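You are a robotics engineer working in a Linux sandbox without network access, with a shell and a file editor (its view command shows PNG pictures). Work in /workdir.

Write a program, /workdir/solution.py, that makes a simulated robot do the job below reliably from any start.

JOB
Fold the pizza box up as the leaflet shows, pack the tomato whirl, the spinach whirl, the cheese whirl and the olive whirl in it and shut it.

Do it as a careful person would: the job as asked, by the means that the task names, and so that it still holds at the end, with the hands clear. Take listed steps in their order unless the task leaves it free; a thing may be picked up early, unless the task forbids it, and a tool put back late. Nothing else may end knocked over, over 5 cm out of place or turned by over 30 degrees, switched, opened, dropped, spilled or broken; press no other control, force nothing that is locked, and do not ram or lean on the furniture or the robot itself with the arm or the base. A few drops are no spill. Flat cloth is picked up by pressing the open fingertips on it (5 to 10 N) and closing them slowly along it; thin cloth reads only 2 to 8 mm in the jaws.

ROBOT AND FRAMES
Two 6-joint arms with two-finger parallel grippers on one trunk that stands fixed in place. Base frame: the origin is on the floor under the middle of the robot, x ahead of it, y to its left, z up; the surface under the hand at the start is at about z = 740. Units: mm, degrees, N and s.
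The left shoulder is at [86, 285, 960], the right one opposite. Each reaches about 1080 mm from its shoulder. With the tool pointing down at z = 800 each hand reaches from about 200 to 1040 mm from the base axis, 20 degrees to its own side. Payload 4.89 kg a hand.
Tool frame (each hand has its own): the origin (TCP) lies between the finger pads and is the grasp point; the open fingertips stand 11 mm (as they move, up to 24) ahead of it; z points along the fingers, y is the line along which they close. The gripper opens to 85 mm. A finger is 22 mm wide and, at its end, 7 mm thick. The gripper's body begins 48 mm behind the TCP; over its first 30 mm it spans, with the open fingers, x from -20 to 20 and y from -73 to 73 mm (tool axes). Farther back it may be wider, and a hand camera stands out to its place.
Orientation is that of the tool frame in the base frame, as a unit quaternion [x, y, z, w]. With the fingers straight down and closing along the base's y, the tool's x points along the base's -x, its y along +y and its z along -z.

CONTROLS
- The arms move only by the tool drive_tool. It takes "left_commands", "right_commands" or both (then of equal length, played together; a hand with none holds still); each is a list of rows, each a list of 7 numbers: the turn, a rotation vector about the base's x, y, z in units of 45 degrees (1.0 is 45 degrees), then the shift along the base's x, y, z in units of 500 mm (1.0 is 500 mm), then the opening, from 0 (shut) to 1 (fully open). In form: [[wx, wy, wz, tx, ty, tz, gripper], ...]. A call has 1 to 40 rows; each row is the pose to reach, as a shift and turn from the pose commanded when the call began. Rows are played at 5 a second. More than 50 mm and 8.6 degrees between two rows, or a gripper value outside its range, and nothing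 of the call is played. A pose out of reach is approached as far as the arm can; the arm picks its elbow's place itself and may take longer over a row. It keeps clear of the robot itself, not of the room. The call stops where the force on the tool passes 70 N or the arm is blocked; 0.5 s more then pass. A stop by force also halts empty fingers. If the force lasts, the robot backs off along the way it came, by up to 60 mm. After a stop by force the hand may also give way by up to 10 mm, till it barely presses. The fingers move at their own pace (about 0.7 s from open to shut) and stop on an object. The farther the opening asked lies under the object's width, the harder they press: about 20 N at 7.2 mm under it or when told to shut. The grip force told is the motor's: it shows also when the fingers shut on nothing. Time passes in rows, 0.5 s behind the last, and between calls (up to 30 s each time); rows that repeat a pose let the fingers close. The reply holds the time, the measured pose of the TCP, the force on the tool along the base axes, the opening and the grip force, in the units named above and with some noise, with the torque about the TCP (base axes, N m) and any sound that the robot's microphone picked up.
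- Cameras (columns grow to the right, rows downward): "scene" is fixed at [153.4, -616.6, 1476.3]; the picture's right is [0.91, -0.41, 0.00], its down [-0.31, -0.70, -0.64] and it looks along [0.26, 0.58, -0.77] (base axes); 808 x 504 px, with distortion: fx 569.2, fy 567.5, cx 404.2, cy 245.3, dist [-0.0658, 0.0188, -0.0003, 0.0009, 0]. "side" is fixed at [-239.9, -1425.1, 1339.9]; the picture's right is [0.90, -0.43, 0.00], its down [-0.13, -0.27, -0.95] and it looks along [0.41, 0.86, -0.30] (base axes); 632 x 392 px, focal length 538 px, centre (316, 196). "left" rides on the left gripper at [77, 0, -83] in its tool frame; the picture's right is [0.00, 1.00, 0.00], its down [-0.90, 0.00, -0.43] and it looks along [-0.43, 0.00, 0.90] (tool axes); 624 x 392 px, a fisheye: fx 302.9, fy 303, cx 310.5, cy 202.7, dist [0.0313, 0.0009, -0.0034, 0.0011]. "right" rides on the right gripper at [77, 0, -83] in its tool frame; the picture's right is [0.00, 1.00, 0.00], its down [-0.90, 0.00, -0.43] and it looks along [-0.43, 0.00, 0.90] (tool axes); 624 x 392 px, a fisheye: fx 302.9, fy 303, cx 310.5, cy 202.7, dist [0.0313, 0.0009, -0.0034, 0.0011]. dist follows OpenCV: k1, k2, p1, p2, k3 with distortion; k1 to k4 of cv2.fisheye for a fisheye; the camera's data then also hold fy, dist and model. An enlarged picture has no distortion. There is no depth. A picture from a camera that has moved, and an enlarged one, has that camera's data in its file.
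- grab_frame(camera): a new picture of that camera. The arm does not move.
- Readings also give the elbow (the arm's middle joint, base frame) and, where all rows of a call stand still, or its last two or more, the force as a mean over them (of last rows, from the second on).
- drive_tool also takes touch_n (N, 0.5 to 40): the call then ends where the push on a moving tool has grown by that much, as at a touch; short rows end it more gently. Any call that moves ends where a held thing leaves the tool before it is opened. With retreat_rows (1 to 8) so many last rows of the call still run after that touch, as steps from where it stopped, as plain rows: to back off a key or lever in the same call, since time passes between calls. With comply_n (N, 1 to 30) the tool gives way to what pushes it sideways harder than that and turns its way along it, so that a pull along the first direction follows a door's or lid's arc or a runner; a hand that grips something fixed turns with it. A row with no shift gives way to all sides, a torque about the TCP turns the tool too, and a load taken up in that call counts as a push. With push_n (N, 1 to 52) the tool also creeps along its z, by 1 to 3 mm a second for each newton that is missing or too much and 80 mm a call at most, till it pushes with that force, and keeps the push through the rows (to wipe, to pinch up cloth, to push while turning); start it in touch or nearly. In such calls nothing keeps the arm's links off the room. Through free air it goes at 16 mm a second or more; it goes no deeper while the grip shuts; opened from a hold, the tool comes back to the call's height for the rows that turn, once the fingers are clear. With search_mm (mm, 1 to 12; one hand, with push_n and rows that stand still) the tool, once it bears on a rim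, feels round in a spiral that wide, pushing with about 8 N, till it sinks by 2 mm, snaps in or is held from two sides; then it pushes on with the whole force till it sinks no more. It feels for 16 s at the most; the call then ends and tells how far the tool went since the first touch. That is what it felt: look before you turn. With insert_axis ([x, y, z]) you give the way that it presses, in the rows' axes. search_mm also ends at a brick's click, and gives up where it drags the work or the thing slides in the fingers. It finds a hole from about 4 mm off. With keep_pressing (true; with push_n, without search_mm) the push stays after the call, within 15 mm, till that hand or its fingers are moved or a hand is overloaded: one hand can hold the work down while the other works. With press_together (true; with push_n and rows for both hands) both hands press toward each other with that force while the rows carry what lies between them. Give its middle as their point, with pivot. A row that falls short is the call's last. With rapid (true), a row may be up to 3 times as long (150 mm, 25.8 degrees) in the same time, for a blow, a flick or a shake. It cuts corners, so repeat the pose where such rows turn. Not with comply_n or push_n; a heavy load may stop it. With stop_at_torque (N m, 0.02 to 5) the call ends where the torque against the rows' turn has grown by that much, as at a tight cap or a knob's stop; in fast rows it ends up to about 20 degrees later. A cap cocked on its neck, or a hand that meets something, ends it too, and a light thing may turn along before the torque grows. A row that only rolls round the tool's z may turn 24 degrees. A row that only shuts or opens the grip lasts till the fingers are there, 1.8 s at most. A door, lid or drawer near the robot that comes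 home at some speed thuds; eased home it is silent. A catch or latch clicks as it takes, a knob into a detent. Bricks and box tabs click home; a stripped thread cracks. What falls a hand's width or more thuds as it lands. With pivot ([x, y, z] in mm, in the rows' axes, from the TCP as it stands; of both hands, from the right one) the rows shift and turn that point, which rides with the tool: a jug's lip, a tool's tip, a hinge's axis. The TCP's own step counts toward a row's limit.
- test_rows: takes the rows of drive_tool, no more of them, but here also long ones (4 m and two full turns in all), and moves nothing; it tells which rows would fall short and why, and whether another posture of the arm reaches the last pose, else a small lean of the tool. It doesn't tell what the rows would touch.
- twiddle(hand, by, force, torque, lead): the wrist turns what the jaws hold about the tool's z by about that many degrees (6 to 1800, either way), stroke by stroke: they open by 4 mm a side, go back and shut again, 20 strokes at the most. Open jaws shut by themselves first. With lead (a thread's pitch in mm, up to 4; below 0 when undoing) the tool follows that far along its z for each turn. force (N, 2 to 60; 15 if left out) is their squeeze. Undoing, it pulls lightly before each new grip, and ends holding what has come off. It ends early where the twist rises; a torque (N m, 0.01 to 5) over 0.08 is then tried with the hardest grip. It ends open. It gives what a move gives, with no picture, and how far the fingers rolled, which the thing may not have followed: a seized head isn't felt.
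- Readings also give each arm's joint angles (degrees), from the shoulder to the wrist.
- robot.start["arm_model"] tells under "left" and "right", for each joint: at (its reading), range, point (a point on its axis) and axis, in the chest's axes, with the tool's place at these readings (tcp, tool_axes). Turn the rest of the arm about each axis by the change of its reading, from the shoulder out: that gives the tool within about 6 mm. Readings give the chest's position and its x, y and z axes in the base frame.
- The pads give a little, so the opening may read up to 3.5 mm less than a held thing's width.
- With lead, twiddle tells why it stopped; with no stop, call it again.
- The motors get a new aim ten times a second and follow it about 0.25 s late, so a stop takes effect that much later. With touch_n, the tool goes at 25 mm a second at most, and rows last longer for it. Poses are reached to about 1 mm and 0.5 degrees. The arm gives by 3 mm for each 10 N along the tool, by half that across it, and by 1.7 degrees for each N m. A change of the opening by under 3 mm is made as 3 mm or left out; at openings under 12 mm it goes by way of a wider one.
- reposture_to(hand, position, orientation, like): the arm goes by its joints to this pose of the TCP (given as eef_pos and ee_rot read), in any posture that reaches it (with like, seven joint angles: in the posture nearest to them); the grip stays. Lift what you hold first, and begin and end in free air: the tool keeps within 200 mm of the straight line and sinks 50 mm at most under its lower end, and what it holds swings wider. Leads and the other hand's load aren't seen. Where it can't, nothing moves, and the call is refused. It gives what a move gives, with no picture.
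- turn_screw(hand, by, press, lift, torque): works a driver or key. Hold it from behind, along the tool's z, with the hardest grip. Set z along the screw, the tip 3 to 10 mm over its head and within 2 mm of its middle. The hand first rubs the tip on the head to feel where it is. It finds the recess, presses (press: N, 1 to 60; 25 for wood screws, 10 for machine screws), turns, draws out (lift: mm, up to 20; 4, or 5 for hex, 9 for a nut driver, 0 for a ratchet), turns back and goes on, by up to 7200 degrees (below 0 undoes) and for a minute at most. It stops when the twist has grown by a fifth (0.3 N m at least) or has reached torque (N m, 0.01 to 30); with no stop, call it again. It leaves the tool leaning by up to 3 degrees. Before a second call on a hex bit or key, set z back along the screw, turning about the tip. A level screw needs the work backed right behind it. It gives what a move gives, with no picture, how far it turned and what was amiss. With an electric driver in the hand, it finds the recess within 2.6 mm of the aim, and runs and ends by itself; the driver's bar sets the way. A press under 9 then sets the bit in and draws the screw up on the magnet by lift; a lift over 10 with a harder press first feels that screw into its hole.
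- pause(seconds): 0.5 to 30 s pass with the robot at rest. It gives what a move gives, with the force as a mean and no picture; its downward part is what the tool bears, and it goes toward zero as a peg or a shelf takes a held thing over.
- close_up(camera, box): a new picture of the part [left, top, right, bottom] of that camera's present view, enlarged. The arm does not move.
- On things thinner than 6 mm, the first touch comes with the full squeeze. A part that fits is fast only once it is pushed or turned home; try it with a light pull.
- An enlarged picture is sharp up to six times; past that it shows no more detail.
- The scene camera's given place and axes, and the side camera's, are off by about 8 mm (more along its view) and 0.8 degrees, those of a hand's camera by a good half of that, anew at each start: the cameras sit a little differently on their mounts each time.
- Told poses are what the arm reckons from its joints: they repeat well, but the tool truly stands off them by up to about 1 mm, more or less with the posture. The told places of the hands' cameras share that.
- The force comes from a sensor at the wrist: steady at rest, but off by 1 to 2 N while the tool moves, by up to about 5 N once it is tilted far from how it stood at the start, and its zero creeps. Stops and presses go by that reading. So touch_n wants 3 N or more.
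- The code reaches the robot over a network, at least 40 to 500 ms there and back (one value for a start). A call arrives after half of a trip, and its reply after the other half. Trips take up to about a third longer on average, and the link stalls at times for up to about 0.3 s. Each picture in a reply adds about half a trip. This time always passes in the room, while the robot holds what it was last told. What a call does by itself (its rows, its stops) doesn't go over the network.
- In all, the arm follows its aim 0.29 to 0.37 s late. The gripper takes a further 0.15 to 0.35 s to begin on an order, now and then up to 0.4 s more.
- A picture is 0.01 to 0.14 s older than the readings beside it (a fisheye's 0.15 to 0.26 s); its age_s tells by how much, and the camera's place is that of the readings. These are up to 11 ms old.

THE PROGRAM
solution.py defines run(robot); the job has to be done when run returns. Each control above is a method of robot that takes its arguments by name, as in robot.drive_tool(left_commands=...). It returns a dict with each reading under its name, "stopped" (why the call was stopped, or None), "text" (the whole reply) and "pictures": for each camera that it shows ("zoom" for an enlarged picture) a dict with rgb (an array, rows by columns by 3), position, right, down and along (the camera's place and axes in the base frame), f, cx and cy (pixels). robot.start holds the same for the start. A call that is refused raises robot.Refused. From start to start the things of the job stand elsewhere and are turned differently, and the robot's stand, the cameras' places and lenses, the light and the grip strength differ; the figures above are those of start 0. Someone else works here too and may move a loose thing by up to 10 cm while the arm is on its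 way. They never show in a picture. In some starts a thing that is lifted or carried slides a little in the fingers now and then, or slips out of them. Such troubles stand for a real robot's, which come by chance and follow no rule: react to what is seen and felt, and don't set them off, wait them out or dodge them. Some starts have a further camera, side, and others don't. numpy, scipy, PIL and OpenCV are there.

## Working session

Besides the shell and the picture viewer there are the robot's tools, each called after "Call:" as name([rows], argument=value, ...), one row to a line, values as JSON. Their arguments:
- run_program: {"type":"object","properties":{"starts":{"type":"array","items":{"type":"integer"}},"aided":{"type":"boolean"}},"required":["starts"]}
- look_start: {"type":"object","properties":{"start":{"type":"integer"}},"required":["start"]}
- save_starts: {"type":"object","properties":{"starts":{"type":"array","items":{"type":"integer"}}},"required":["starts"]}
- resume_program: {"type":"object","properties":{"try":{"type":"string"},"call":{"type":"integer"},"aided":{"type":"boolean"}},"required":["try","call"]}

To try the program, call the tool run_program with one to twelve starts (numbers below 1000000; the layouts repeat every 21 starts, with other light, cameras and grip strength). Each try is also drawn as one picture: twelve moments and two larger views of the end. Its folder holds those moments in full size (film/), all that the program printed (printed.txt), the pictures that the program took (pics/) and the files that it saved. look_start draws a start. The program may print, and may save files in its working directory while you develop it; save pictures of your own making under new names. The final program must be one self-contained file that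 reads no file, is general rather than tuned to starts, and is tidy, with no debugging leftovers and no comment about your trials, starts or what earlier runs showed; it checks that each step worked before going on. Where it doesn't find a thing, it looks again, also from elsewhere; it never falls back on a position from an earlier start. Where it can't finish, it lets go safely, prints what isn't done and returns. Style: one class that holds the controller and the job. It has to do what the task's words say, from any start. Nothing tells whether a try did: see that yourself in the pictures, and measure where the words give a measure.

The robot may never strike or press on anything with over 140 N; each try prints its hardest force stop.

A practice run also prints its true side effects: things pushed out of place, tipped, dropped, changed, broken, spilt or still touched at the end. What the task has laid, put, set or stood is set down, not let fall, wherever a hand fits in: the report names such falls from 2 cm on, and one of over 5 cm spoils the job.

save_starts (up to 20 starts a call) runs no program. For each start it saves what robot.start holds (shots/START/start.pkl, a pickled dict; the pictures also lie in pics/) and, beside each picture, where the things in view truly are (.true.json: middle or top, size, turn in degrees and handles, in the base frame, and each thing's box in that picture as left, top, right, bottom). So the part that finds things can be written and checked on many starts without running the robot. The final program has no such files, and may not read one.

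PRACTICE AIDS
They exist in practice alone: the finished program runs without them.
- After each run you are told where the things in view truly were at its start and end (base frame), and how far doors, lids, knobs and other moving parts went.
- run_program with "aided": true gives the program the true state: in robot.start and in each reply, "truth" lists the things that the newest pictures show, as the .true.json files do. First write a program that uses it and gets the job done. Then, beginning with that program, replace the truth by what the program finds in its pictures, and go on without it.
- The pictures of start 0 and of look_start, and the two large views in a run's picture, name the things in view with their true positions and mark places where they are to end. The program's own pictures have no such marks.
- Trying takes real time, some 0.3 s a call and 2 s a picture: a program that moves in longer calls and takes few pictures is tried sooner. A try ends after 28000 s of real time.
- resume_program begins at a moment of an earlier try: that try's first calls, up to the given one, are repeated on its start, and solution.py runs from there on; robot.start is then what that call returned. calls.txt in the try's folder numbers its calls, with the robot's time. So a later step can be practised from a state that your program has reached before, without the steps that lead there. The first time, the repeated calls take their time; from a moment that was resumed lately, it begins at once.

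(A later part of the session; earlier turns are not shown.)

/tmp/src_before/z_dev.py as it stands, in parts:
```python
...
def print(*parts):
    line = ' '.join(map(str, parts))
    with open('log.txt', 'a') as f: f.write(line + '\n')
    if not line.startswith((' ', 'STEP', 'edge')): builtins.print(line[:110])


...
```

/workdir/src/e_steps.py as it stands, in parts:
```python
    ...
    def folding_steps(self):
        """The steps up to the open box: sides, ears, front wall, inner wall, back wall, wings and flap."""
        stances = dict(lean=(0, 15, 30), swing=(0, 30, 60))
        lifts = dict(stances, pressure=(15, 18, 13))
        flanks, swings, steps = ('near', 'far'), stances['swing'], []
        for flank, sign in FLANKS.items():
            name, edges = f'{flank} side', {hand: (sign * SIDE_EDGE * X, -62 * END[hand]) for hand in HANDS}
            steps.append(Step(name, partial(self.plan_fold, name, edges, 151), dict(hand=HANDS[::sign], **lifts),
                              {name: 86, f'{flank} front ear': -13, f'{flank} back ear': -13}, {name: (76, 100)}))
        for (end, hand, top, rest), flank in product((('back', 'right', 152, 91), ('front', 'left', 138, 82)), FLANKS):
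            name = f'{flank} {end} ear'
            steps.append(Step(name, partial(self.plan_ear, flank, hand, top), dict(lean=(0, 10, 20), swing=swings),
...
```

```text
truly, at the start (base frame, mm): pizza box middle [422.0, -52.0, 741.0], turned 170.0 degrees; tomato whirl middle [551.0, 178.0, 761.0], turned -112.0 degrees; pizza box inside top [422.0, -54.0, 743.0], turned 170.0 degrees; spinach whirl middle [583.0, 257.0, 761.0], turned -42.0 degrees; cheese whirl middle [468.0, 211.0, 761.0], turned 28.0 degrees; olive whirl middle [500.0, 291.0, 761.0], turned 98.0 degrees; pizza box left side middle [526.0, -71.0, 741.0], turned to 0.0 degrees (shut 90.0, open 0.0); pizza box left back ear middle [506.0, -180.0, 741.0], turned to 0.0 degrees (shut 90.0, open 0.0); box leaflet middle [753.0, 11.0, 873.0], turned -91.0 degrees; pizza box back wall middle [402.0, -161.0, 741.0], turned to -0.0 degrees (shut 90.0, open 0.0); pizza box left front ear middle [546.0, 39.0, 741.0], turned to -0.0 degrees (shut 90.0, open 0.0); cooling board middle [525.0, 234.0, 745.0], turned -112.0 degrees; pizza box left lid wing middle [477.0, -285.0, 741.0], turned to 0.0 degrees (shut 90.0, open 0.0); pizza box front wall middle [442.0, 57.0, 741.0], turned to -0.0 degrees (shut 90.0, open 0.0); pizza box lid middle [383.0, -265.0, 741.0], turned to -0.0 degrees (shut 90.0, open 0.0); pizza box wall top middle [447.0, 83.0, 741.0], turned to -0.0 degrees (shut 90.0, open 0.0)
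truly, at the end (base frame, mm): pizza box middle [405.0, -65.0, 742.0], turned 180.0 degrees; tomato whirl middle [551.0, 178.0, 761.0], turned -112.0 degrees; pizza box inside top [405.0, -67.0, 743.0], turned 180.0 degrees; spinach whirl middle [583.0, 257.0, 761.0], turned -42.0 degrees; cheese whirl middle [468.0, 211.0, 761.0], turned 28.0 degrees; olive whirl middle [500.0, 291.0, 761.0], turned 98.0 degrees; pizza box lid flap middle [404.0, -362.0, 761.0], turned to 90.8 degrees (shut 90.0, open 0.0); pizza box left lid wing middle [493.0, -285.0, 756.0], turned to 53.2 degrees (shut 90.0, open 0.0); pizza box lid middle [405.0, -281.0, 741.0], turned to 0.1 degrees (shut 90.0, open 0.0); pizza box right lid wing middle [317.0, -284.0, 757.0], turned to 53.9 degrees (shut 90.0, open 0.0); pizza box left back ear middle [494.0, -175.0, 765.0], turned to -12.4 degrees (shut 90.0, open 0.0); cooling board middle [525.0, 234.0, 745.0], turned -112.0 degrees; pizza box right back ear middle [316.0, -174.0, 765.0], turned to -12.6 degrees (shut 90.0, open 0.0); pizza box back wall middle [405.0, -176.0, 742.0], turned to -0.1 degrees (shut 90.0, open 0.0); pizza box inner wall middle [406.0, 100.0, 742.0], turned to -0.0 degrees (shut 90.0, open 0.0); pizza box left side middle [489.0, -65.0, 766.0], turned to 85.8 degrees (shut 90.0, open 0.0)
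truly, parts that move: pizza box left side turns from 90 (shut) to 0 (open) degrees: 0 at the start, 0 to 146.7 on the way, 85.8 at the end; pizza box left back ear turns from 90 (shut) to 0 (open) degrees: 0 at the start, -27.9 to 0.2 on the way, -12.4 at the end; pizza box back wall turns from 90 (shut) to 0 (open) degrees: -0 at the start, -0.3 to 0.4 on the way, -0.1 at the end; pizza box left front ear turns from 90 (shut) to 0 (open) degrees: -0 at the start, -27.9 to 0.1 on the way, -12.5 at the end; pizza box left lid wing turns from 90 (shut) to 0 (open) degrees: 0 at the start, 0 to 99.5 on the way, 53.2 at the end; pizza box front wall turns from 90 (shut) to 0 (open) degrees: -0 at the start, -0 to 0.1 on the way, 0.1 at the end; pizza box lid turns from 90 (shut) to 0 (open) degrees: -0 at the start, -0.3 to 0.3 on the way, 0.1 at the end; pizza box wall top turns from 90 (shut) to 0 (open) degrees: -0 at the start, -0 to 0.6 on the way, 0.5 at the end

start 423: the program ran to its end; ended at 309 s after 114 calls; force stops 0; side effects: none; picture: runs/073_start423/film.png
truly, at the start (base frame, mm): pizza box middle [777.0, -61.0, 741.0], turned 178.0 degrees; tomato whirl middle [718.0, 378.0, 761.0], turned 106.0 degrees; pizza box inside top [777.0, -63.0, 743.0], turned 178.0 degrees; spinach whirl middle [742.0, 295.0, 761.0], turned 176.0 degrees; cheese whirl middle [805.0, 403.0, 761.0], turned -114.0 degrees; olive whirl middle [829.0, 321.0, 761.0], turned -44.0 degrees; pizza box right side middle [672.0, -58.0, 741.0], turned to 0.0 degrees (shut 90.0, open 0.0); pizza box right back ear middle [669.0, -168.0, 741.0], turned to 0.0 degrees (shut 90.0, open 0.0); pizza box right front ear middle [675.0, 54.0, 741.0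], turned to -0.0 degrees (shut 90.0, open 0.0); pizza box right lid wing middle [676.0, -278.0, 741.0], turned to 0.0 degrees (shut 90.0, open 0.0); pizza box back wall middle [774.0, -172.0, 741.0], turned to -0.0 degrees (shut 90.0, open 0.0); pizza box front wall middle [781.0, 50.0, 741.0], turned to -0.0 degrees (shut 90.0, open 0.0); pizza box wall top middle [781.0, 77.0, 741.0], turned to -0.0 degrees (shut 90.0, open 0.0); cooling board middle [773.0, 349.0, 745.0], turned 106.0 degrees; pizza box lid middle [771.0, -277.0, 741.0], turned to 0.0 degrees (shut 90.0, open 0.0); pizza box inner wall middle [782.0, 104.0, 741.0], turned to 0.0 degrees (shut 90.0, open 0.0)
truly, at the end (base frame, mm): pizza box middle [655.0, -58.0, 742.0], turned -179.0 degrees; tomato whirl middle [718.0, 378.0, 761.0], turned 106.0 degrees; pizza box inside top [655.0, -60.0, 743.0], turned -179.0 degrees; spinach whirl middle [742.0, 295.0, 761.0], turned 176.0 degrees; cheese whirl middle [805.0, 403.0, 761.0], turned -114.0 degrees; olive whirl middle [829.0, 321.0, 761.0], turned -44.0 degrees; pizza box right lid wing middle [569.0, -278.0, 757.0], turned to 53.9 degrees (shut 90.0, open 0.0); pizza box right back ear middle [567.0, -168.0, 765.0], turned to -12.6 degrees (shut 90.0, open 0.0); pizza box lid flap middle [657.0, -355.0, 761.0], turned to 90.9 degrees (shut 90.0, open 0.0); pizza box lid middle [657.0, -274.0, 741.0], turned to 0.1 degrees (shut 90.0, open 0.0); pizza box back wall middle [656.0, -169.0, 742.0], turned to -0.1 degrees (shut 90.0, open 0.0); pizza box right side middle [571.0, -59.0, 766.0], turned to 86.0 degrees (shut 90.0, open 0.0); pizza box right front ear middle [564.0, 53.0, 765.0], turned to -12.5 degrees (shut 90.0, open 0.0);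 pizza box left lid wing middle [745.0, -276.0, 756.0], turned to 51.9 degrees (shut 90.0, open 0.0); pizza box inner wall middle [653.0, 107.0, 742.0], turned to -0.0 degrees (shut 90.0, open 0.0); pizza box wall top middle [653.0, 80.0, 742.0], turned to 0.5 degrees (shut 90.0, open 0.0)
truly, parts that move: pizza box right side turns from 90 (shut) to 0 (open) degrees: 0 at the start, 0 to 146.7 on the way, 86 at the end; pizza box right back ear turns from 90 (shut) to 0 (open) degrees: 0 at the start, -27.9 to 0.2 on the way, -12.6 at the end; pizza box right front ear turns from 90 (shut) to 0 (open) degrees: -0 at the start, -27.9 to 0.1 on the way, -12.5 at the end; pizza box right lid wing turns from 90 (shut) to 0 (open) degrees: 0 at the start, 0 to 101.7 on the way, 53.9 at the end; pizza box back wall turns from 90 (shut) to 0 (open) degrees: -0 at the start, -0.3 to 0.3 on the way, -0.1 at the end; pizza box front wall turns from 90 (shut) to 0 (open) degrees: -0 at the start, -0 to 0.1 on the way, 0.1 at the end; pizza box wall top turns from 90 (shut) to 0 (open) degrees: -0 at the start, -0 to 0.6 on the way, 0.5 at the end; pizza box lid turns from 90 (shut) to 0 (open) degrees: 0 at the start, -0.3 to 0.3 on the way, 0.1 at the end

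start 428: the program ran to its end; ended at 322 s after 131 calls; force stops 0; side effects: none; picture: runs/073_start428/film.png
truly, at the start (base frame, mm): pizza box middle [749.0, 106.0, 741.0], turned 176.0 degrees; tomato whirl middle [823.0, 564.0, 761.0], turned 10.0 degrees; pizza box inside top [748.0, 104.0, 743.0], turned 176.0 degrees; spinach whirl middle [739.0, 548.0, 761.0], turned 80.0 degrees; cheese whirl middle [839.0, 475.0, 761.0], turned 150.0 degrees; olive whirl middle [755.0, 460.0, 761.0], turned -140.0 degrees; pizza box right back ear middle [636.0, 3.0, 741.0], turned to 0.0 degrees (shut 90.0, open 0.0); pizza box right lid wing middle [638.0, -106.0, 741.0], turned to 0.0 degrees (shut 90.0, open 0.0); pizza box right side middle [643.0, 113.0, 741.0], turned to 0.0 degrees (shut 90.0, open 0.0); pizza box back wall middle [741.0, -5.0, 741.0], turned to -0.0 degrees (shut 90.0, open 0.0); pizza box lid middle [733.0, -110.0, 741.0], turned to 0.0 degrees (shut 90.0, open 0.0); pizza box lid flap middle [726.0, -210.0, 741.0], turned to 0.0 degrees (shut 90.0, open 0.0); pizza box right front ear middle [651.0, 225.0, 741.0], turned to -0.0 degrees (shut 90.0, open 0.0); pizza box left lid wing middle [828.0, -120.0, 741.0], turned to 0.0 degrees (shut 90.0, open 0.0); pizza box left back ear middle [846.0, -11.0, 741.0], turned to 0.0 degrees (shut 90.0, open 0.0); pizza box front wall middle [756.0, 216.0, 741.0], turned to -0.0 degrees (shut 90.0, open 0.0)
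truly, at the end (base frame, mm): pizza box middle [707.0, 73.0, 742.0], turned 179.0 degrees; tomato whirl middle [823.0, 564.0, 761.0], turned 10.0 degrees; pizza box inside top [707.0, 71.0, 743.0], turned 179.0 degrees; spinach whirl middle [739.0, 548.0, 761.0], turned 80.0 degrees; cheese whirl middle [839.0, 475.0, 761.0], turned 150.0 degrees; olive whirl middle [755.0, 460.0, 761.0], turned -140.0 degrees; pizza box right front ear middle [618.0, 186.0, 765.0], turned to -11.5 degrees (shut 90.0, open 0.0); pizza box right lid wing middle [616.0, -146.0, 756.0], turned to 53.5 degrees (shut 90.0, open 0.0); pizza box lid flap middle [703.0, -224.0, 761.0], turned to 90.9 degrees (shut 90.0, open 0.0); pizza box inner wall middle [708.0, 238.0, 742.0], turned to -0.0 degrees (shut 90.0, open 0.0); pizza box right side middle [623.0, 74.0, 766.0], turned to 85.2 degrees (shut 90.0, open 0.0); pizza box wall top middle [708.0, 211.0, 742.0], turned to 0.3 degrees (shut 90.0, open 0.0); pizza box front wall middle [708.0, 184.0, 741.0], turned to 0.0 degrees (shut 90.0, open 0.0); pizza box right back ear middle [617.0, -36.0, 765.0], turned to -11.5 degrees (shut 90.0, open 0.0); pizza box lid middle [704.0, -143.0, 741.0], turned to 0.1 degrees (shut 90.0, open 0.0)
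truly, parts that move: pizza box right back ear turns from 90 (shut) to 0 (open) degrees: 0 at the start, -27.1 to 0.3 on the way, -11.5 at the end; pizza box right lid wing turns from 90 (shut) to 0 (open) degrees: 0 at the start, 0 to 101.3 on the way, 53.5 at the end; pizza box right side turns from 90 (shut) to 0 (open) degrees: 0 at the start, 0 to 145.9 on the way, 85.2 at the end; pizza box back wall turns from 90 (shut) to 0 (open) degrees: -0 at the start, -0.3 to 0.4 on the way, -0.2 at the end; pizza box lid turns from 90 (shut) to 0 (open) degrees: 0 at the start, -0.3 to 0.3 on the way, 0.1 at the end; pizza box lid flap turns from 90 (shut) to 0 (open) degrees: 0 at the start, 0 to 155.1 on the way, 90.9 at the end; pizza box right front ear turns from 90 (shut) to 0 (open) degrees: -0 at the start, -27.2 to 0.1 on the way, -11.5 at the end; pizza box left lid wing turns from 90 (shut) to 0 (open) degrees: 0 at the start, 0 to 96.5 on the way, 46.5 at the end

start 431: the program ran to its end; ended at 280 s after 105 calls; force stops 0; side effects: none; picture: runs/073_start431/film.png
truly, at the start (base frame, mm): pizza box middle [622.0, -404.0, 741.0], turned 131.0 degrees; tomato whirl middle [823.0, -160.0, 761.0], turned 160.0 degrees; pizza box inside top [621.0, -405.0, 743.0], turned 131.0 degrees; spinach whirl middle [904.0, -190.0, 761.0], turned -130.0 degrees; cheese whirl middle [854.0, -76.0, 761.0], turned -60.0 degrees; olive whirl middle [935.0, -105.0, 761.0], turned 10.0 degrees; pizza box right back ear middle [470.0, -397.0, 741.0], turned to 0.0 degrees (shut 90.0, open 0.0); pizza box right side middle [553.0, -324.0, 741.0], turned to 0.0 degrees (shut 90.0, open 0.0); pizza box back wall middle [539.0, -477.0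, 741.0], turned to -0.0 degrees (shut 90.0, open 0.0); pizza box right lid wing middle [395.0, -477.0, 741.0], turned to 0.0 degrees (shut 90.0, open 0.0); pizza box right front ear middle [637.0, -250.0, 741.0], turned to -0.0 degrees (shut 90.0, open 0.0); pizza box lid middle [460.0, -547.0, 741.0], turned to 0.0 degrees (shut 90.0, open 0.0); pizza box front wall middle [706.0, -330.0, 741.0], turned to -0.0 degrees (shut 90.0, open 0.0); pizza box left back ear middle [609.0, -556.0, 741.0], turned to 0.0 degrees (shut 90.0, open 0.0); pizza box left side middle [692.0, -483.0, 741.0], turned to 0.0 degrees (shut 90.0, open 0.0); pizza box wall top middle [726.0, -312.0, 741.0], turned to -0.0 degrees (shut 90.0, open 0.0)
truly, at the end (base frame, mm): pizza box middle [567.0, -304.0, 742.0], turned 146.0 degrees; tomato whirl middle [823.0, -160.0, 761.0], turned 160.0 degrees; pizza box inside top [566.0, -305.0, 743.0], turned 146.0 degrees; spinach whirl middle [904.0, -190.0, 761.0], turned -130.0 degrees; cheese whirl middle [854.0, -76.0, 761.0], turned -60.0 degrees; olive whirl middle [935.0, -105.0, 761.0], turned 10.0 degrees; pizza box right back ear middle [432.0, -344.0, 765.0], turned to -13.2 degrees (shut 90.0, open 0.0); pizza box right side middle [498.0, -257.0, 766.0], turned to 86.1 degrees (shut 90.0, open 0.0); pizza box right lid wing middle [369.0, -435.0, 755.0], turned to 46.4 degrees (shut 90.0, open 0.0); pizza box back wall middle [505.0, -395.0, 742.0], turned to -0.1 degrees (shut 90.0, open 0.0); pizza box lid middle [445.0, -483.0, 741.0], turned to 0.0 degrees (shut 90.0, open 0.0); pizza box left back ear middle [579.0, -444.0, 765.0], turned to -12.4 degrees (shut 90.0, open 0.0); pizza box left side middle [636.0, -350.0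, 766.0], turned to 85.8 degrees (shut 90.0, open 0.0); pizza box right front ear middle [555.0, -161.0, 765.0], turned to -13.1 degrees (shut 90.0, open 0.0); pizza box lid flap middle [400.0, -550.0, 761.0], turned to 90.8 degrees (shut 90.0, open 0.0); pizza box left lid wing middle [516.0, -535.0, 757.0], turned to 54.0 degrees (shut 90.0, open 0.0)
truly, parts that move: pizza box right back ear turns from 90 (shut) to 0 (open) degrees: 0 at the start, -29.2 to 0 on the way, -13.2 at the end; pizza box right side turns from 90 (shut) to 0 (open) degrees: 0 at the start, 0 to 147.1 on the way, 86.1 at the end; pizza box back wall turns from 90 (shut) to 0 (open) degrees: -0 at the start, -0.2 to 0.1 on the way, -0.1 at the end; pizza box right lid wing turns from 90 (shut) to 0 (open) degrees: 0 at the start, 0 to 98.7 on the way, 46.4 at the end; pizza box right front ear turns from 90 (shut) to 0 (open) degrees: -0 at the start, -29.3 to 0.1 on the way, -13.1 at the end; pizza box lid turns from 90 (shut) to 0 (open) degrees: 0 at the start, -0.1 to 0.3 on the way, 0 at the end; pizza box front wall turns from 90 (shut) to 0 (open) degrees: -0 at the start, -0 to 0.1 on the way, 0 at the end; pizza box left back ear turns from 90 (shut) to 0 (open) degrees: 0 at the start, -27.9 to 0 on the way, -12.4 at the end

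start 9: the program ran to its end; ended at 268 s after 105 calls; force stops 0; side effects: none; picture: runs/073_start9/film.png
truly, at the start (base frame, mm): pizza box middle [653.0, -74.0, 741.0], turned -147.0 degrees; tomato whirl middle [715.0, 273.0, 761.0], turned -145.0 degrees; pizza box inside top [654.0, -76.0, 743.0], turned -147.0 degrees; spinach whirl middle [785.0, 322.0, 761.0], turned -75.0 degrees; cheese whirl middle [663.0, 347.0, 761.0], turned -5.0 degrees; olive whirl middle [733.0, 396.0, 761.0], turned 65.0 degrees; cooling board middle [724.0, 334.0, 745.0], turned -145.0 degrees; pizza box right front ear middle [503.0, -38.0, 741.0], turned to -0.0 degrees (shut 90.0, open 0.0); pizza box right side middle [564.0, -132.0, 741.0], turned to 0.0 degrees (shut 90.0, open 0.0); pizza box front wall middle [593.0, 19.0, 741.0], turned to -0.0 degrees (shut 90.0, open 0.0); pizza box wall top middle [578.0, 41.0, 741.0], turned to -0.0 degrees (shut 90.0, open 0.0); pizza box inner wall middle [563.0, 64.0, 741.0], turned to 0.0 degrees (shut 90.0, open 0.0); pizza box right back ear middle [625.0, -224.0, 741.0], turned to 0.0 degrees (shut 90.0, open 0.0); pizza box left front ear middle [680.0, 77.0, 741.0], turned to -0.0 degrees (shut 90.0, open 0.0); pizza box back wall middle [713.0, -167.0, 741.0], turned to -0.0 degrees (shut 90.0, open 0.0); pizza box left side middle [742.0, -17.0, 741.0], turned to 0.0 degrees (shut 90.0, open 0.0)
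truly, at the end (base frame, mm): pizza box middle [606.0, -42.0, 742.0], turned -178.0 degrees; tomato whirl middle [715.0, 273.0, 761.0], turned -145.0 degrees; pizza box inside top [606.0, -43.0, 743.0], turned -178.0 degrees; spinach whirl middle [785.0, 322.0, 761.0], turned -75.0 degrees; cheese whirl middle [663.0, 347.0, 761.0], turned -5.0 degrees; olive whirl middle [733.0, 396.0, 761.0], turned 65.0 degrees; pizza box right lid wing middle [524.0, -264.0, 756.0], turned to 52.3 degrees (shut 90.0, open 0.0); pizza box lid flap middle [615.0, -339.0, 761.0], turned to 91.1 degrees (shut 90.0, open 0.0); pizza box right back ear middle [520.0, -154.0, 765.0], turned to -12.5 degrees (shut 90.0, open 0.0); pizza box lid middle [612.0, -258.0, 741.0], turned to 0.1 degrees (shut 90.0, open 0.0); pizza box right front ear middle [513.0, 67.0, 765.0], turned to -12.4 degrees (shut 90.0, open 0.0); pizza box back wall middle [609.0, -152.0, 742.0], turned to -0.1 degrees (shut 90.0, open 0.0); pizza box inner wall middle [601.0, 123.0, 742.0], turned to -0.0 degrees (shut 90.0, open 0.0); pizza box left lid wing middle [701.0, -258.0, 756.0], turned to 52.5 degrees (shut 90.0, open 0.0); pizza box right side middle [523.0, -44.0, 766.0], turned to 85.8 degrees (shut 90.0, open 0.0); pizza box wall top middle [602.0, 96.0, 742.0], turned to 0.5 degrees (shut 90.0, open 0.0)
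truly, parts that move: pizza box right front ear turns from 90 (shut) to 0 (open) degrees: -0 at the start, -27.9 to 0.1 on the way, -12.4 at the end; pizza box right side turns from 90 (shut) to 0 (open) degrees: 0 at the start, 0 to 146.7 on the way, 85.8 at the end; pizza box front wall turns from 90 (shut) to 0 (open) degrees: -0 at the start, -0 to 0.1 on the way, 0 at the end; pizza box wall top turns from 90 (shut) to 0 (open) degrees: -0 at the start, -0 to 0.6 on the way, 0.5 at the end; pizza box inner wall turns from 90 (shut) to 0 (open) degrees: 0 at the start, 0 to 0 on the way, -0 at the end; pizza box right back ear turns from 90 (shut) to 0 (open) degrees: 0 at the start, -27.9 to 0.3 on the way, -12.5 at the end; pizza box left front ear turns from 90 (shut) to 0 (open) degrees: -0 at the start, -27.7 to 0.1 on the way, -11.9 at the end; pizza box back wall turns from 90 (shut) to 0 (open) degrees: -0 at the start, -0.3 to 0.3 on the way, -0.1 at the end

start 16: the program ran to its end; ended at 335 s after 130 calls; force stops 0; side effects: none; picture: runs/073_start16/film.png
truly, at the start (base frame, mm): pizza box middle [759.0, 5.0, 741.0], turned -175.0 degrees; tomato whirl middle [810.0, 313.0, 761.0], turned -172.0 degrees; pizza box inside top [759.0, 3.0, 743.0], turned -175.0 degrees; spinach whirl middle [895.0, 325.0, 761.0], turned -102.0 degrees; cheese whirl middle [798.0, 402.0, 761.0], turned -32.0 degrees; olive whirl middle [883.0, 414.0, 761.0], turned 38.0 degrees; pizza box right back ear middle [663.0, -113.0, 741.0], turned to 0.0 degrees (shut 90.0, open 0.0); pizza box right side middle [654.0, -4.0, 741.0], turned to 0.0 degrees (shut 90.0, open 0.0); pizza box right lid wing middle [681.0, -221.0, 741.0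], turned to 0.0 degrees (shut 90.0, open 0.0); pizza box back wall middle [768.0, -105.0, 741.0], turned to -0.0 degrees (shut 90.0, open 0.0); pizza box right front ear middle [645.0, 108.0, 741.0], turned to -0.0 degrees (shut 90.0, open 0.0); pizza box lid middle [776.0, -211.0, 741.0], turned to 0.0 degrees (shut 90.0, open 0.0); pizza box front wall middle [750.0, 115.0, 741.0], turned to -0.0 degrees (shut 90.0, open 0.0); pizza box lid flap middle [785.0, -311.0, 741.0], turned to 0.0 degrees (shut 90.0, open 0.0); pizza box wall top middle [748.0, 143.0, 741.0], turned to -0.0 degrees (shut 90.0, open 0.0); cooling board middle [847.0, 363.0, 745.0], turned -172.0 degrees
truly, at the end (base frame, mm): pizza box middle [708.0, 5.0, 742.0], turned -179.0 degrees; tomato whirl middle [810.0, 313.0, 761.0], turned -172.0 degrees; pizza box inside top [708.0, 4.0, 743.0], turned -179.0 degrees; spinach whirl middle [895.0, 325.0, 761.0], turned -102.0 degrees; cheese whirl middle [798.0, 402.0, 761.0], turned -32.0 degrees; olive whirl middle [883.0, 414.0, 761.0], turned 38.0 degrees; pizza box right lid wing middle [624.0, -216.0, 757.0], turned to 54.3 degrees (shut 90.0, open 0.0); pizza box right front ear middle [616.0, 115.0, 765.0], turned to -12.0 degrees (shut 90.0, open 0.0); pizza box lid flap middle [713.0, -292.0, 761.0], turned to 91.7 degrees (shut 90.0, open 0.0); pizza box right back ear middle [621.0, -106.0, 765.0], turned to -12.0 degrees (shut 90.0, open 0.0); pizza box lid middle [712.0, -211.0, 741.0], turned to 0.1 degrees (shut 90.0, open 0.0); pizza box inner wall middle [705.0, 170.0, 742.0], turned to -0.0 degrees (shut 90.0, open 0.0); pizza box wall top middle [705.0, 143.0, 742.0], turned to 0.3 degrees (shut 90.0, open 0.0)
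truly, parts that move: pizza box right back ear turns from 90 (shut) to 0 (open) degrees: 0 at the start, -27.8 to 0.3 on the way, -12 at the end; pizza box right side turns from 90 (shut) to 0 (open) degrees: 0 at the start, 0 to 146.1 on the way, 85.4 at the end; pizza box right lid wing turns from 90 (shut) to 0 (open) degrees: 0 at the start, 0 to 102 on the way, 54.3 at the end; pizza box back wall turns from 90 (shut) to 0 (open) degrees: -0 at the start, -0.3 to 0.5 on the way, -0.2 at the end; pizza box right front ear turns from 90 (shut) to 0 (open) degrees: -0 at the start, -27.8 to 0.1 on the way, -12 at the end; pizza box lid turns from 90 (shut) to 0 (open) degrees: 0 at the start, -0.4 to 0.3 on the way, 0.1 at the end; pizza box front wall turns from 90 (shut) to 0 (open) degrees: -0 at the start, -0 to 0.1 on the way, 0 at the end; pizza box lid flap turns from 90 (shut) to 0 (open) degrees: 0 at the start, 0 to 155.7 on the way, 91.7 at the end
near side: the right hand does not feel what it should

start 435: the program ran to its end; ended at 267 s after 99 calls; force stops 0; side effects: none; picture: runs/073_start435/film.png
truly, at the start (base frame, mm): pizza box middle [842.0, -36.0, 741.0], turned 178.0 degrees; tomato whirl middle [840.0, 342.0, 761.0], turned 32.0 degrees; pizza box inside top [842.0, -37.0, 743.0], turned 178.0 degrees; spinach whirl middle [767.0, 296.0, 761.0], turned 102.0 degrees; cheese whirl middle [888.0, 266.0, 761.0], turned 172.0 degrees; olive whirl middle [815.0, 220.0, 761.0], turned -118.0 degrees; pizza box right side middle [736.0, -32.0, 741.0], turned to 0.0 degrees (shut 90.0, open 0.0); pizza box right back ear middle [733.0, -142.0, 741.0], turned to 0.0 degrees (shut 90.0, open 0.0); cooling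 board middle [828.0, 281.0, 745.0], turned 32.0 degrees; pizza box right front ear middle [740.0, 80.0, 741.0], turned to -0.0 degrees (shut 90.0, open 0.0); pizza box right lid wing middle [739.0, -252.0, 741.0], turned to 0.0 degrees (shut 90.0, open 0.0); pizza box back wall middle [838.0, -146.0, 741.0], turned to -0.0 degrees (shut 90.0, open 0.0); pizza box front wall middle [846.0, 75.0, 741.0], turned to -0.0 degrees (shut 90.0, open 0.0); pizza box lid middle [834.0, -252.0, 741.0], turned to 0.0 degrees (shut 90.0, open 0.0)
truly, at the end (base frame, mm): pizza box middle [762.0, -46.0, 742.0], turned 173.0 degrees; tomato whirl middle [840.0, 342.0, 761.0], turned 32.0 degrees; pizza box inside top [762.0, -48.0, 743.0], turned 173.0 degrees; spinach whirl middle [767.0, 296.0, 761.0], turned 102.0 degrees; cheese whirl middle [888.0, 266.0, 761.0], turned 172.0 degrees; olive whirl middle [815.0, 220.0, 761.0], turned -118.0 degrees; pizza box right lid wing middle [647.0, -252.0, 756.0], turned to 53.3 degrees (shut 90.0, open 0.0); pizza box right back ear middle [660.0, -143.0, 765.0], turned to -12.6 degrees (shut 90.0, open 0.0); pizza box lid flap middle [724.0, -341.0, 761.0], turned to 91.2 degrees (shut 90.0, open 0.0); pizza box lid middle [735.0, -261.0, 741.0], turned to 0.1 degrees (shut 90.0, open 0.0)
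truly, parts that move: pizza box right side turns from 90 (shut) to 0 (open) degrees: 0 at the start, 0 to 146.7 on the way, 85.9 at the end; pizza box right back ear turns from 90 (shut) to 0 (open) degrees: 0 at the start, -27.9 to 0 on the way, -12.6 at the end; pizza box right front ear turns from 90 (shut) to 0 (open) degrees: -0 at the start, -27.9 to 0.1 on the way, -12.6 at the end; pizza box right lid wing turns from 90 (shut) to 0 (open) degrees: 0 at the start, -1.2 to 102.6 on the way, 53.3 at the end; pizza box back wall turns from 90 (shut) to 0 (open) degrees: -0 at the start, -0.3 to 0.1 on the way, -0.2 at the end; pizza box front wall turns from 90 (shut) to 0 (open) degrees: -0 at the start, -0 to 0.2 on the way, 0.1 at the end; pizza box lid turns from 90 (shut) to 0 (open) degrees: 0 at the start, -0.1 to 0.3 on the way, 0.1 at the end; pizza box wall top turns from 90 (shut) to 0 (open) degrees: -0 at the start, -0 to 0.5 on the way, 0.4 at the end

start 438: the program ran to its end; ended at 247 s after 97 calls; force stops 0; side effects: none; picture: runs/073_start438/film.png
truly, at the start (base frame, mm): pizza box middle [809.0, 62.0, 741.0], turned 166.0 degrees; tomato whirl middle [979.0, 296.0, 761.0], turned -96.0 degrees; pizza box inside top [809.0, 60.0, 743.0], turned 166.0 degrees; spinach whirl middle [988.0, 382.0, 761.0], turned -26.0 degrees; cheese whirl middle [889.0, 306.0, 761.0], turned 44.0 degrees; olive whirl middle [899.0, 392.0, 761.0], turned 114.0 degrees; pizza box right back ear middle [681.0, -21.0, 741.0], turned to 0.0 degrees (shut 90.0, open 0.0); pizza box right lid wing middle [665.0, -129.0, 741.0], turned to 0.0 degrees (shut 90.0, open 0.0); pizza box right side middle [707.0, 86.0, 741.0],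 turned to 0.0 degrees (shut 90.0, open 0.0); pizza box back wall middle [784.0, -46.0, 741.0], turned to -0.0 degrees (shut 90.0, open 0.0); pizza box lid middle [759.0, -149.0, 741.0], turned to 0.0 degrees (shut 90.0, open 0.0); pizza box lid flap middle [735.0, -247.0, 741.0], turned to 0.0 degrees (shut 90.0, open 0.0); pizza box right front ear middle [733.0, 196.0, 741.0], turned to -0.0 degrees (shut 90.0, open 0.0); pizza box left lid wing middle [851.0, -174.0, 741.0], turned to 0.0 degrees (shut 90.0, open 0.0); pizza box left back ear middle [886.0, -70.0, 741.0], turned to 0.0 degrees (shut 90.0, open 0.0); pizza box front wall middle [835.0, 169.0, 741.0], turned to -0.0 degrees (shut 90.0, open 0.0)
truly, at the end (base frame, mm): pizza box middle [716.0, 47.0, 742.0], turned 179.0 degrees; tomato whirl middle [979.0, 296.0, 761.0], turned -96.0 degrees; pizza box inside top [716.0, 45.0, 743.0], turned 179.0 degrees; spinach whirl middle [988.0, 382.0, 761.0], turned -26.0 degrees; cheese whirl middle [889.0, 306.0, 761.0], turned 44.0 degrees; olive whirl middle [899.0, 392.0, 761.0], turned 114.0 degrees; pizza box right lid wing middle [623.0, -171.0, 757.0], turned to 54.7 degrees (shut 90.0, open 0.0); pizza box right front ear middle [629.0, 160.0, 765.0], turned to -12.7 degrees (shut 90.0, open 0.0); pizza box lid flap middle [709.0, -250.0, 761.0], turned to 91.6 degrees (shut 90.0, open 0.0); pizza box right back ear middle [624.0, -61.0, 765.0], turned to -12.7 degrees (shut 90.0, open 0.0); pizza box inner wall middle [719.0, 212.0, 742.0], turned to -0.0 degrees (shut 90.0, open 0.0); pizza box lid middle [711.0, -169.0, 741.0], turned to 0.1 degrees (shut 90.0, open 0.0); pizza box wall top middle [719.0, 185.0, 742.0], turned to 0.5 degrees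 (shut 90.0, open 0.0); pizza box right side middle [633.0, 49.0, 766.0], turned to 85.9 degrees (shut 90.0, open 0.0)
truly, parts that move: pizza box right back ear turns from 90 (shut) to 0 (open) degrees: 0 at the start, -28.2 to 0.2 on the way, -12.7 at the end; pizza box right lid wing turns from 90 (shut) to 0 (open) degrees: 0 at the start, 0 to 102.7 on the way, 54.7 at the end; pizza box right side turns from 90 (shut) to 0 (open) degrees: 0 at the start, 0 to 146.9 on the way, 85.9 at the end; pizza box back wall turns from 90 (shut) to 0 (open) degrees: -0 at the start, -0.3 to 0.3 on the way, -0.2 at the end; pizza box lid turns from 90 (shut) to 0 (open) degrees: 0 at the start, -0.3 to 0.3 on the way, 0.1 at the end; pizza box lid flap turns from 90 (shut) to 0 (open) degrees: 0 at the start, 0 to 155.9 on the way, 91.6 at the end; pizza box right front ear turns from 90 (shut) to 0 (open) degrees: -0 at the start, -28.3 to 0.2 on the way, -12.7 at the end; pizza box left lid wing turns from 90 (shut) to 0 (open) degrees: 0 at the start, 0 to 98.9 on the way, 52.1 at the end

start 425: the program ran to its end; ended at 251 s after 97 calls; force stops 0; side effects: none; picture: runs/073_start425/film.png
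truly, at the start (base frame, mm): pizza box middle [621.0, -59.0, 741.0], turned 176.0 degrees; tomato whirl middle [577.0, 349.0, 761.0], turned 125.0 degrees; pizza box inside top [621.0, -61.0, 743.0], turned 176.0 degrees; spinach whirl middle [626.0, 279.0, 761.0], turned -165.0 degrees; cheese whirl middle [651.0, 401.0, 761.0], turned -95.0 degrees; olive whirl middle [700.0, 330.0, 761.0], turned -25.0 degrees; pizza box right side middle [516.0, -52.0, 741.0], turned to 0.0 degrees (shut 90.0, open 0.0); pizza box right back ear middle [509.0, -162.0, 741.0], turned to 0.0 degrees (shut 90.0, open 0.0); pizza box back wall middle [614.0, -170.0, 741.0], turned to -0.0 degrees (shut 90.0, open 0.0); pizza box right front ear middle [524.0, 60.0, 741.0], turned to -0.0 degrees (shut 90.0, open 0.0); pizza box front wall middle [629.0, 51.0, 741.0], turned to -0.0 degrees (shut 90.0, open 0.0); pizza box left side middle [727.0, -67.0, 741.0], turned to 0.0 degrees (shut 90.0, open 0.0); pizza box right lid wing middle [511.0, -272.0, 741.0], turned to 0.0 degrees (shut 90.0, open 0.0); pizza box left back ear middle [719.0, -177.0, 741.0], turned to 0.0 degrees (shut 90.0, open 0.0); pizza box lid middle [607.0, -275.0, 741.0], turned to 0.0 degrees (shut 90.0, open 0.0); pizza box wall top middle [631.0, 78.0, 741.0], turned to -0.0 degrees (shut 90.0, open 0.0)
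truly, at the end (base frame, mm): pizza box middle [510.0, -59.0, 742.0], turned -180.0 degrees; tomato whirl middle [577.0, 349.0, 761.0], turned 125.0 degrees; pizza box inside top [510.0, -60.0, 743.0], turned -180.0 degrees; spinach whirl middle [626.0, 279.0, 761.0], turned -165.0 degrees; cheese whirl middle [651.0, 401.0, 761.0], turned -95.0 degrees; olive whirl middle [700.0, 330.0, 761.0], turned -25.0 degrees; pizza box right lid wing middle [422.0, -278.0, 757.0], turned to 54.5 degrees (shut 90.0, open 0.0); pizza box lid flap middle [510.0, -356.0, 761.0], turned to 90.8 degrees (shut 90.0, open 0.0); pizza box lid middle [510.0, -275.0, 741.0], turned to 0.1 degrees (shut 90.0, open 0.0); pizza box right back ear middle [421.0, -168.0, 765.0], turned to -12.5 degrees (shut 90.0, open 0.0); pizza box left lid wing middle [599.0, -278.0, 756.0], turned to 52.5 degrees (shut 90.0, open 0.0); pizza box back wall middle [510.0, -169.0, 742.0], turned to -0.1 degrees (shut 90.0, open 0.0); pizza box left back ear middle [599.0, -168.0, 765.0], turned to -11.2 degrees (shut 90.0, open 0.0); cooling board middle [638.0, 340.0, 745.0], turned 125.0 degrees; pizza box inner wall middle [509.0, 107.0, 742.0], turned to -0.0 degrees (shut 90.0, open 0.0); pizza box right side middle [426.0, -59.0, 766.0], turned to 85.9 degrees (shut 90.0, open 0.0)
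truly, parts that move: pizza box right side turns from 90 (shut) to 0 (open) degrees: 0 at the start, 0 to 146.7 on the way, 85.9 at the end; pizza box right back ear turns from 90 (shut) to 0 (open) degrees: 0 at the start, -27.9 to 0.3 on the way, -12.5 at the end; pizza box back wall turns from 90 (shut) to 0 (open) degrees: -0 at the start, -0.3 to 0.4 on the way, -0.1 at the end; pizza box right front ear turns from 90 (shut) to 0 (open) degrees: -0 at the start, -27.9 to 0.1 on the way, -12.5 at the end; pizza box front wall turns from 90 (shut) to 0 (open) degrees: -0 at the start, -0 to 0.1 on the way, 0.1 at the end; pizza box left side turns from 90 (shut) to 0 (open) degrees: 0 at the start, 0 to 145.6 on the way, 85.1 at the end; pizza box right lid wing turns from 90 (shut) to 0 (open) degrees: 0 at the start, 0 to 101.4 on the way, 54.5 at the end; pizza box left back ear turns from 90 (shut) to 0 (open) degrees: 0 at the start, -26.3 to 0.2 on the way, -11.2 at the end
```

```bash
cd /workdir; for r in runs/073_*; do echo "$r: $(grep STEP $r/log.txt | grep -v drag | sed -E 's/STEP //; s/ #[0-9]+ hand=(.)[a-z]* lean=/ \1/; s/ swing=/,/; s/ pressure=/,/; s/ t[0-9]+//; s/far /f/; s/near /n/' | tr '\n' ';')"; done; python3 - <<'EOF'
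import re,glob
for f in sorted(glob.glob('/workdir/runs/073*/log.txt')):
    secs=open(f).read().split('STEP ')[1:]
    names=[s.split(' #')[0] for s in secs]
    for i,s in enumerate(secs[:-1]):
        if names[i]==names[i+1] and names[i]!='drag':
            L=[l for l in s.split('\n') if l.startswith('  #') or l.startswith(' fit')]
            print(f[14:27], s.split('\n')[0][:60])
            for l in L[-5:-1]:
                if l.startswith('  #'): print('     ', l[:75])
            print('     ', re.sub(r'.*\] ','',L[-1])[:90])
EOF
```

```text
runs/073_start16: fside l15,0,15;fside r30,30,18;nside r0,0,15;nside l15,30,18;nside l15,30,18;fwing r0,0,15;nwing r0,0,15;flap r0,0,15;
runs/073_start420: fside l0,0,15;nside r0,0,15;fwing r0,0,15;nwing l0,0,15;flap r0,0,15;
runs/073_start423: fside l0,0,15;fside r15,30,18;nside r0,0,15;fwing r0,0,15;nwing r0,0,15;flap r0,0,15;
runs/073_start425: fside l0,0,15;nside r0,0,15;fwing r0,0,15;nwing r0,0,15;flap r0,0,15;
runs/073_start428: fside l0,0,15;nside r0,0,15;nside l15,30,18;fwing r0,0,15;fwing r15,30,18;nwing r0,0,15;flap r0,0,15;
runs/073_start431: fside r0,0,15;nside r0,0,15;fwing r0,60,15;nwing l30,0,15;flap r0,30,15;
runs/073_start435: fside r15,0,15;fside r30,0,15;nside r0,0,15;fwing r0,0,15;nwing r0,0,15;flap r0,0,15;
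runs/073_start438: fside l0,0,15;nside r0,0,15;fwing r0,0,15;nwing r0,0,15;flap r0,0,15;
runs/073_start630: fside l0,0,15;nside r0,0,15;fwing r0,0,15;nwing l0,0,15;flap r0,0,15;
runs/073_start637: fside r0,0,15;nside r0,0,15;fwing r0,30,15;nwing l30,0,15;nwing l15,30,18;nwing l30,60,13;flap r0,30,15;
runs/073_start643: fside l0,0,15;nside r0,0,15;fwing r0,0,15;fwing r0,0,15;nwing r0,0,15;flap r0,0,15;
runs/073_start9: fside l0,0,15;nside r0,0,15;fwing r0,0,15;nwing r0,0,15;flap r0,0,15;
073_start16/l far side #19 hand=left lean=15 swing=0 pressure=15 t58
        #30 l [-1.2  0.7  0.6] [13.9 -0.1  3. ]  [-0.4 -0.1 -0.2]
        #32 l [-0.7  0.5 -2.2] [ 0.4 -0.6  1. ] fs=4 [-1.2 -0.1 -0.4]
        #33 l [ 0.2  0.  -0.5] [ 0.2 -0.3  0.2]  [-1.2 -0.1 -0.4]
      fs=2/4 ffe=2/? t96
073_start16/l near side #53 hand=right lean=0 swing=0 pressure=15 t138
        #59 l [-1.4  0.9  0.1] [-3.9  0.3 50.9]  [-0.4 -0.2 -0.1]
        #63 r [-1.5  0.  -0.7] [ 0.4 -0.4  2.1]  [-0.4 -0.2 -0.1]
        #64 r [5.7 0.4 3.5] [-0.5  0.2  1.1]  [-0.4 -0.2 -0.1]
      fs=87/85 ffe=-10/-11 fbe=-11/? ns=1/0 nbe=-3/? t164
073_start16/l near side #68 hand=left lean=15 swing=30 pressure=18 t164
        #79 l [1.3 0.4 0.4] [-16.9   0.8   1.5]  [-0.1 -0.5 -0.1]
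        #81 l [ 0.5  0.5 -1.8] [ 0.3 -0.4  0.9] ffe=-11 ns=4 [-0.1 -0.5 -0.1]
        #82 l [ 0.1  0.3 -0.1] [-0.4 -0.3  0.3]  [-0.1 -0.5 -0.1]
      fs=87/85 ffe=-11/-11 fbe=-6/-11 ns=4/4 t205
073_start423/ far side #27 hand=left lean=0 swing=0 pressure=15 t74
        #37 l [-0.   0.7  0.2] [-1.5  0.4  5.1]  [-0.1  1.5 -0.3]
        #38 l [-0.9  0.2  0.6] [14.8 -2.2  0.2]  [-0.1  1.5 -0.3]
        #40 l [-1.1  0.6 -2.4] [-0.3  0.   0. ]  [-0.5  1.5 -0.5]
        #41 l [ 0.1  0.2 -0.2] [-0.1  0.3 -0.9]  [-0.5  1.5 -0.5]
      fs=-2/0 ffe=2/? t115
073_start428/ near side #36 hand=right lean=0 swing=0 pressure=15 t91
        #47 r [-1.  -0.1  0.1] [-19.7   0.9   1.3]  [-1.5 -1.  -0.2]
        #49 r [ 0.3 -0.5 -1.2] [-0.1  0.2  0.2]  [-1.3 -1.  -0.4]
        #50 r [ 0.4 -0.2  0.5] [ 0.2  0.2 -0.3]  [-1.3 -1.  -0.4]
      fs=87/85 ffe=-11/-12 fbe=-13/? t132
073_start428/ far wing #70 hand=right lean=0 swing=0 pressure=15 t173
        #81 r [-0.  -0.2  1.2] [15.4  0.2  1.6]  [-1.4 -0.3  0. ]
        #83 r [-2.1  0.2 -0.5] [-0.3  0.1 -0.3]  [-1.6 -0.3 -0.1]
        #84 r [-0.4 -0.8  0.4] [-0.   0.1 -0.2]  [-1.6 -0.3 -0.1]
      fs=84/85 ffe=-12/? fbe=-16/-12 fw=1/0 ns=86/85 nfe=-10/? nbe=-12/-12 t212
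073_start435/ far side #29 hand=right lean=15 swing=0 pressure=15 t71
        #39 r [-0.5 -0.7 -1. ] [ 0.4 -0.7  3.9]  [ 0.2  1.3 -0.2]
        #40 r [-1.2 -0.1  0.3] [13.4  0.4  1. ]  [ 0.2  1.3 -0.2]
        #42 r [-0.9 -0.4 -2.5] [ 0.5 -0.2 -0.5] fs=6 [-0.2  1.3 -0. ]
        #43 r [ 0.7 -0.6 -0. ] [ 0.6 -0.2 -1.2]  [-0.2  1.3 -0. ]
      fs=6/6 fbe=-9/? t111
073_start637/ near wing #74 hand=left lean=30 swing=0 pressure=15 t181
        #85 l [1.8 0.1 0.8] [-11.3  -2.4   0.6]  [-0.   0.8 -0.3]
        #87 l [ 1.8  0.4 -0.5] [-1.8 -0.5 -0.1]  [-0.   0.8 -0.3]
        #88 l [-0.3 -0.1 -0.1] [-0.7 -1.9  0.5]  [-0.   0.8 -0.3]
      fs=87/? ffe=-12/-12 fbe=-11/? fw=53/54 ns=86/86 nfe=-14/-13 nbe=-13/? nw=1/2 t221
073_start637/ near wing #91 hand=left lean=15 swing=30 pressure=18 t221
        #102 l [2.1 0.4 0.8] [-17.4   0.7   2.1]  [-0.3  0.7 -0.3]
        #104 l [2.  0.7 0. ] [-1.  -0.7  0.8]  [-0.6  1.  -0.1]
        #105 l [-0.   0.7 -0.6] [-0.6 -1.2  0.4]  [-0.6  1.  -0.1]
      fs=86/? ffe=-13/-12 fbe=-12/? fw=55/54 ns=87/86 nfe=-13/-13 nbe=-13/? nw=2/4 t260
073_start643/ far wing #55 hand=right lean=0 swing=0 pressure=15 t138
        #65 r [-0.2 -0.1 -0.1] [-0.2 -0.3  5.1]  [-1.5 -0.1  0.2]
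        #66 r [-0.2  0.1  0.3] [15.4  0.7  1. ]  [-1.9 -0.1  0.2]
        #68 r [-1.9  0.1 -1. ] [ 0.2 -0.3 -0.1] fw=7 [-2.1 -0.1  0.4]
        #69 r [ 0.1 -0.6 -0.1] [-0.2 -0.3 -0.7]  [-2.1 -0.1  0.4]
      fs=88/86 ffe=-12/? fbe=-12/-12 fw=7/7 ns=87/85 nfe=-9/? nbe=-11/-11 t177
```

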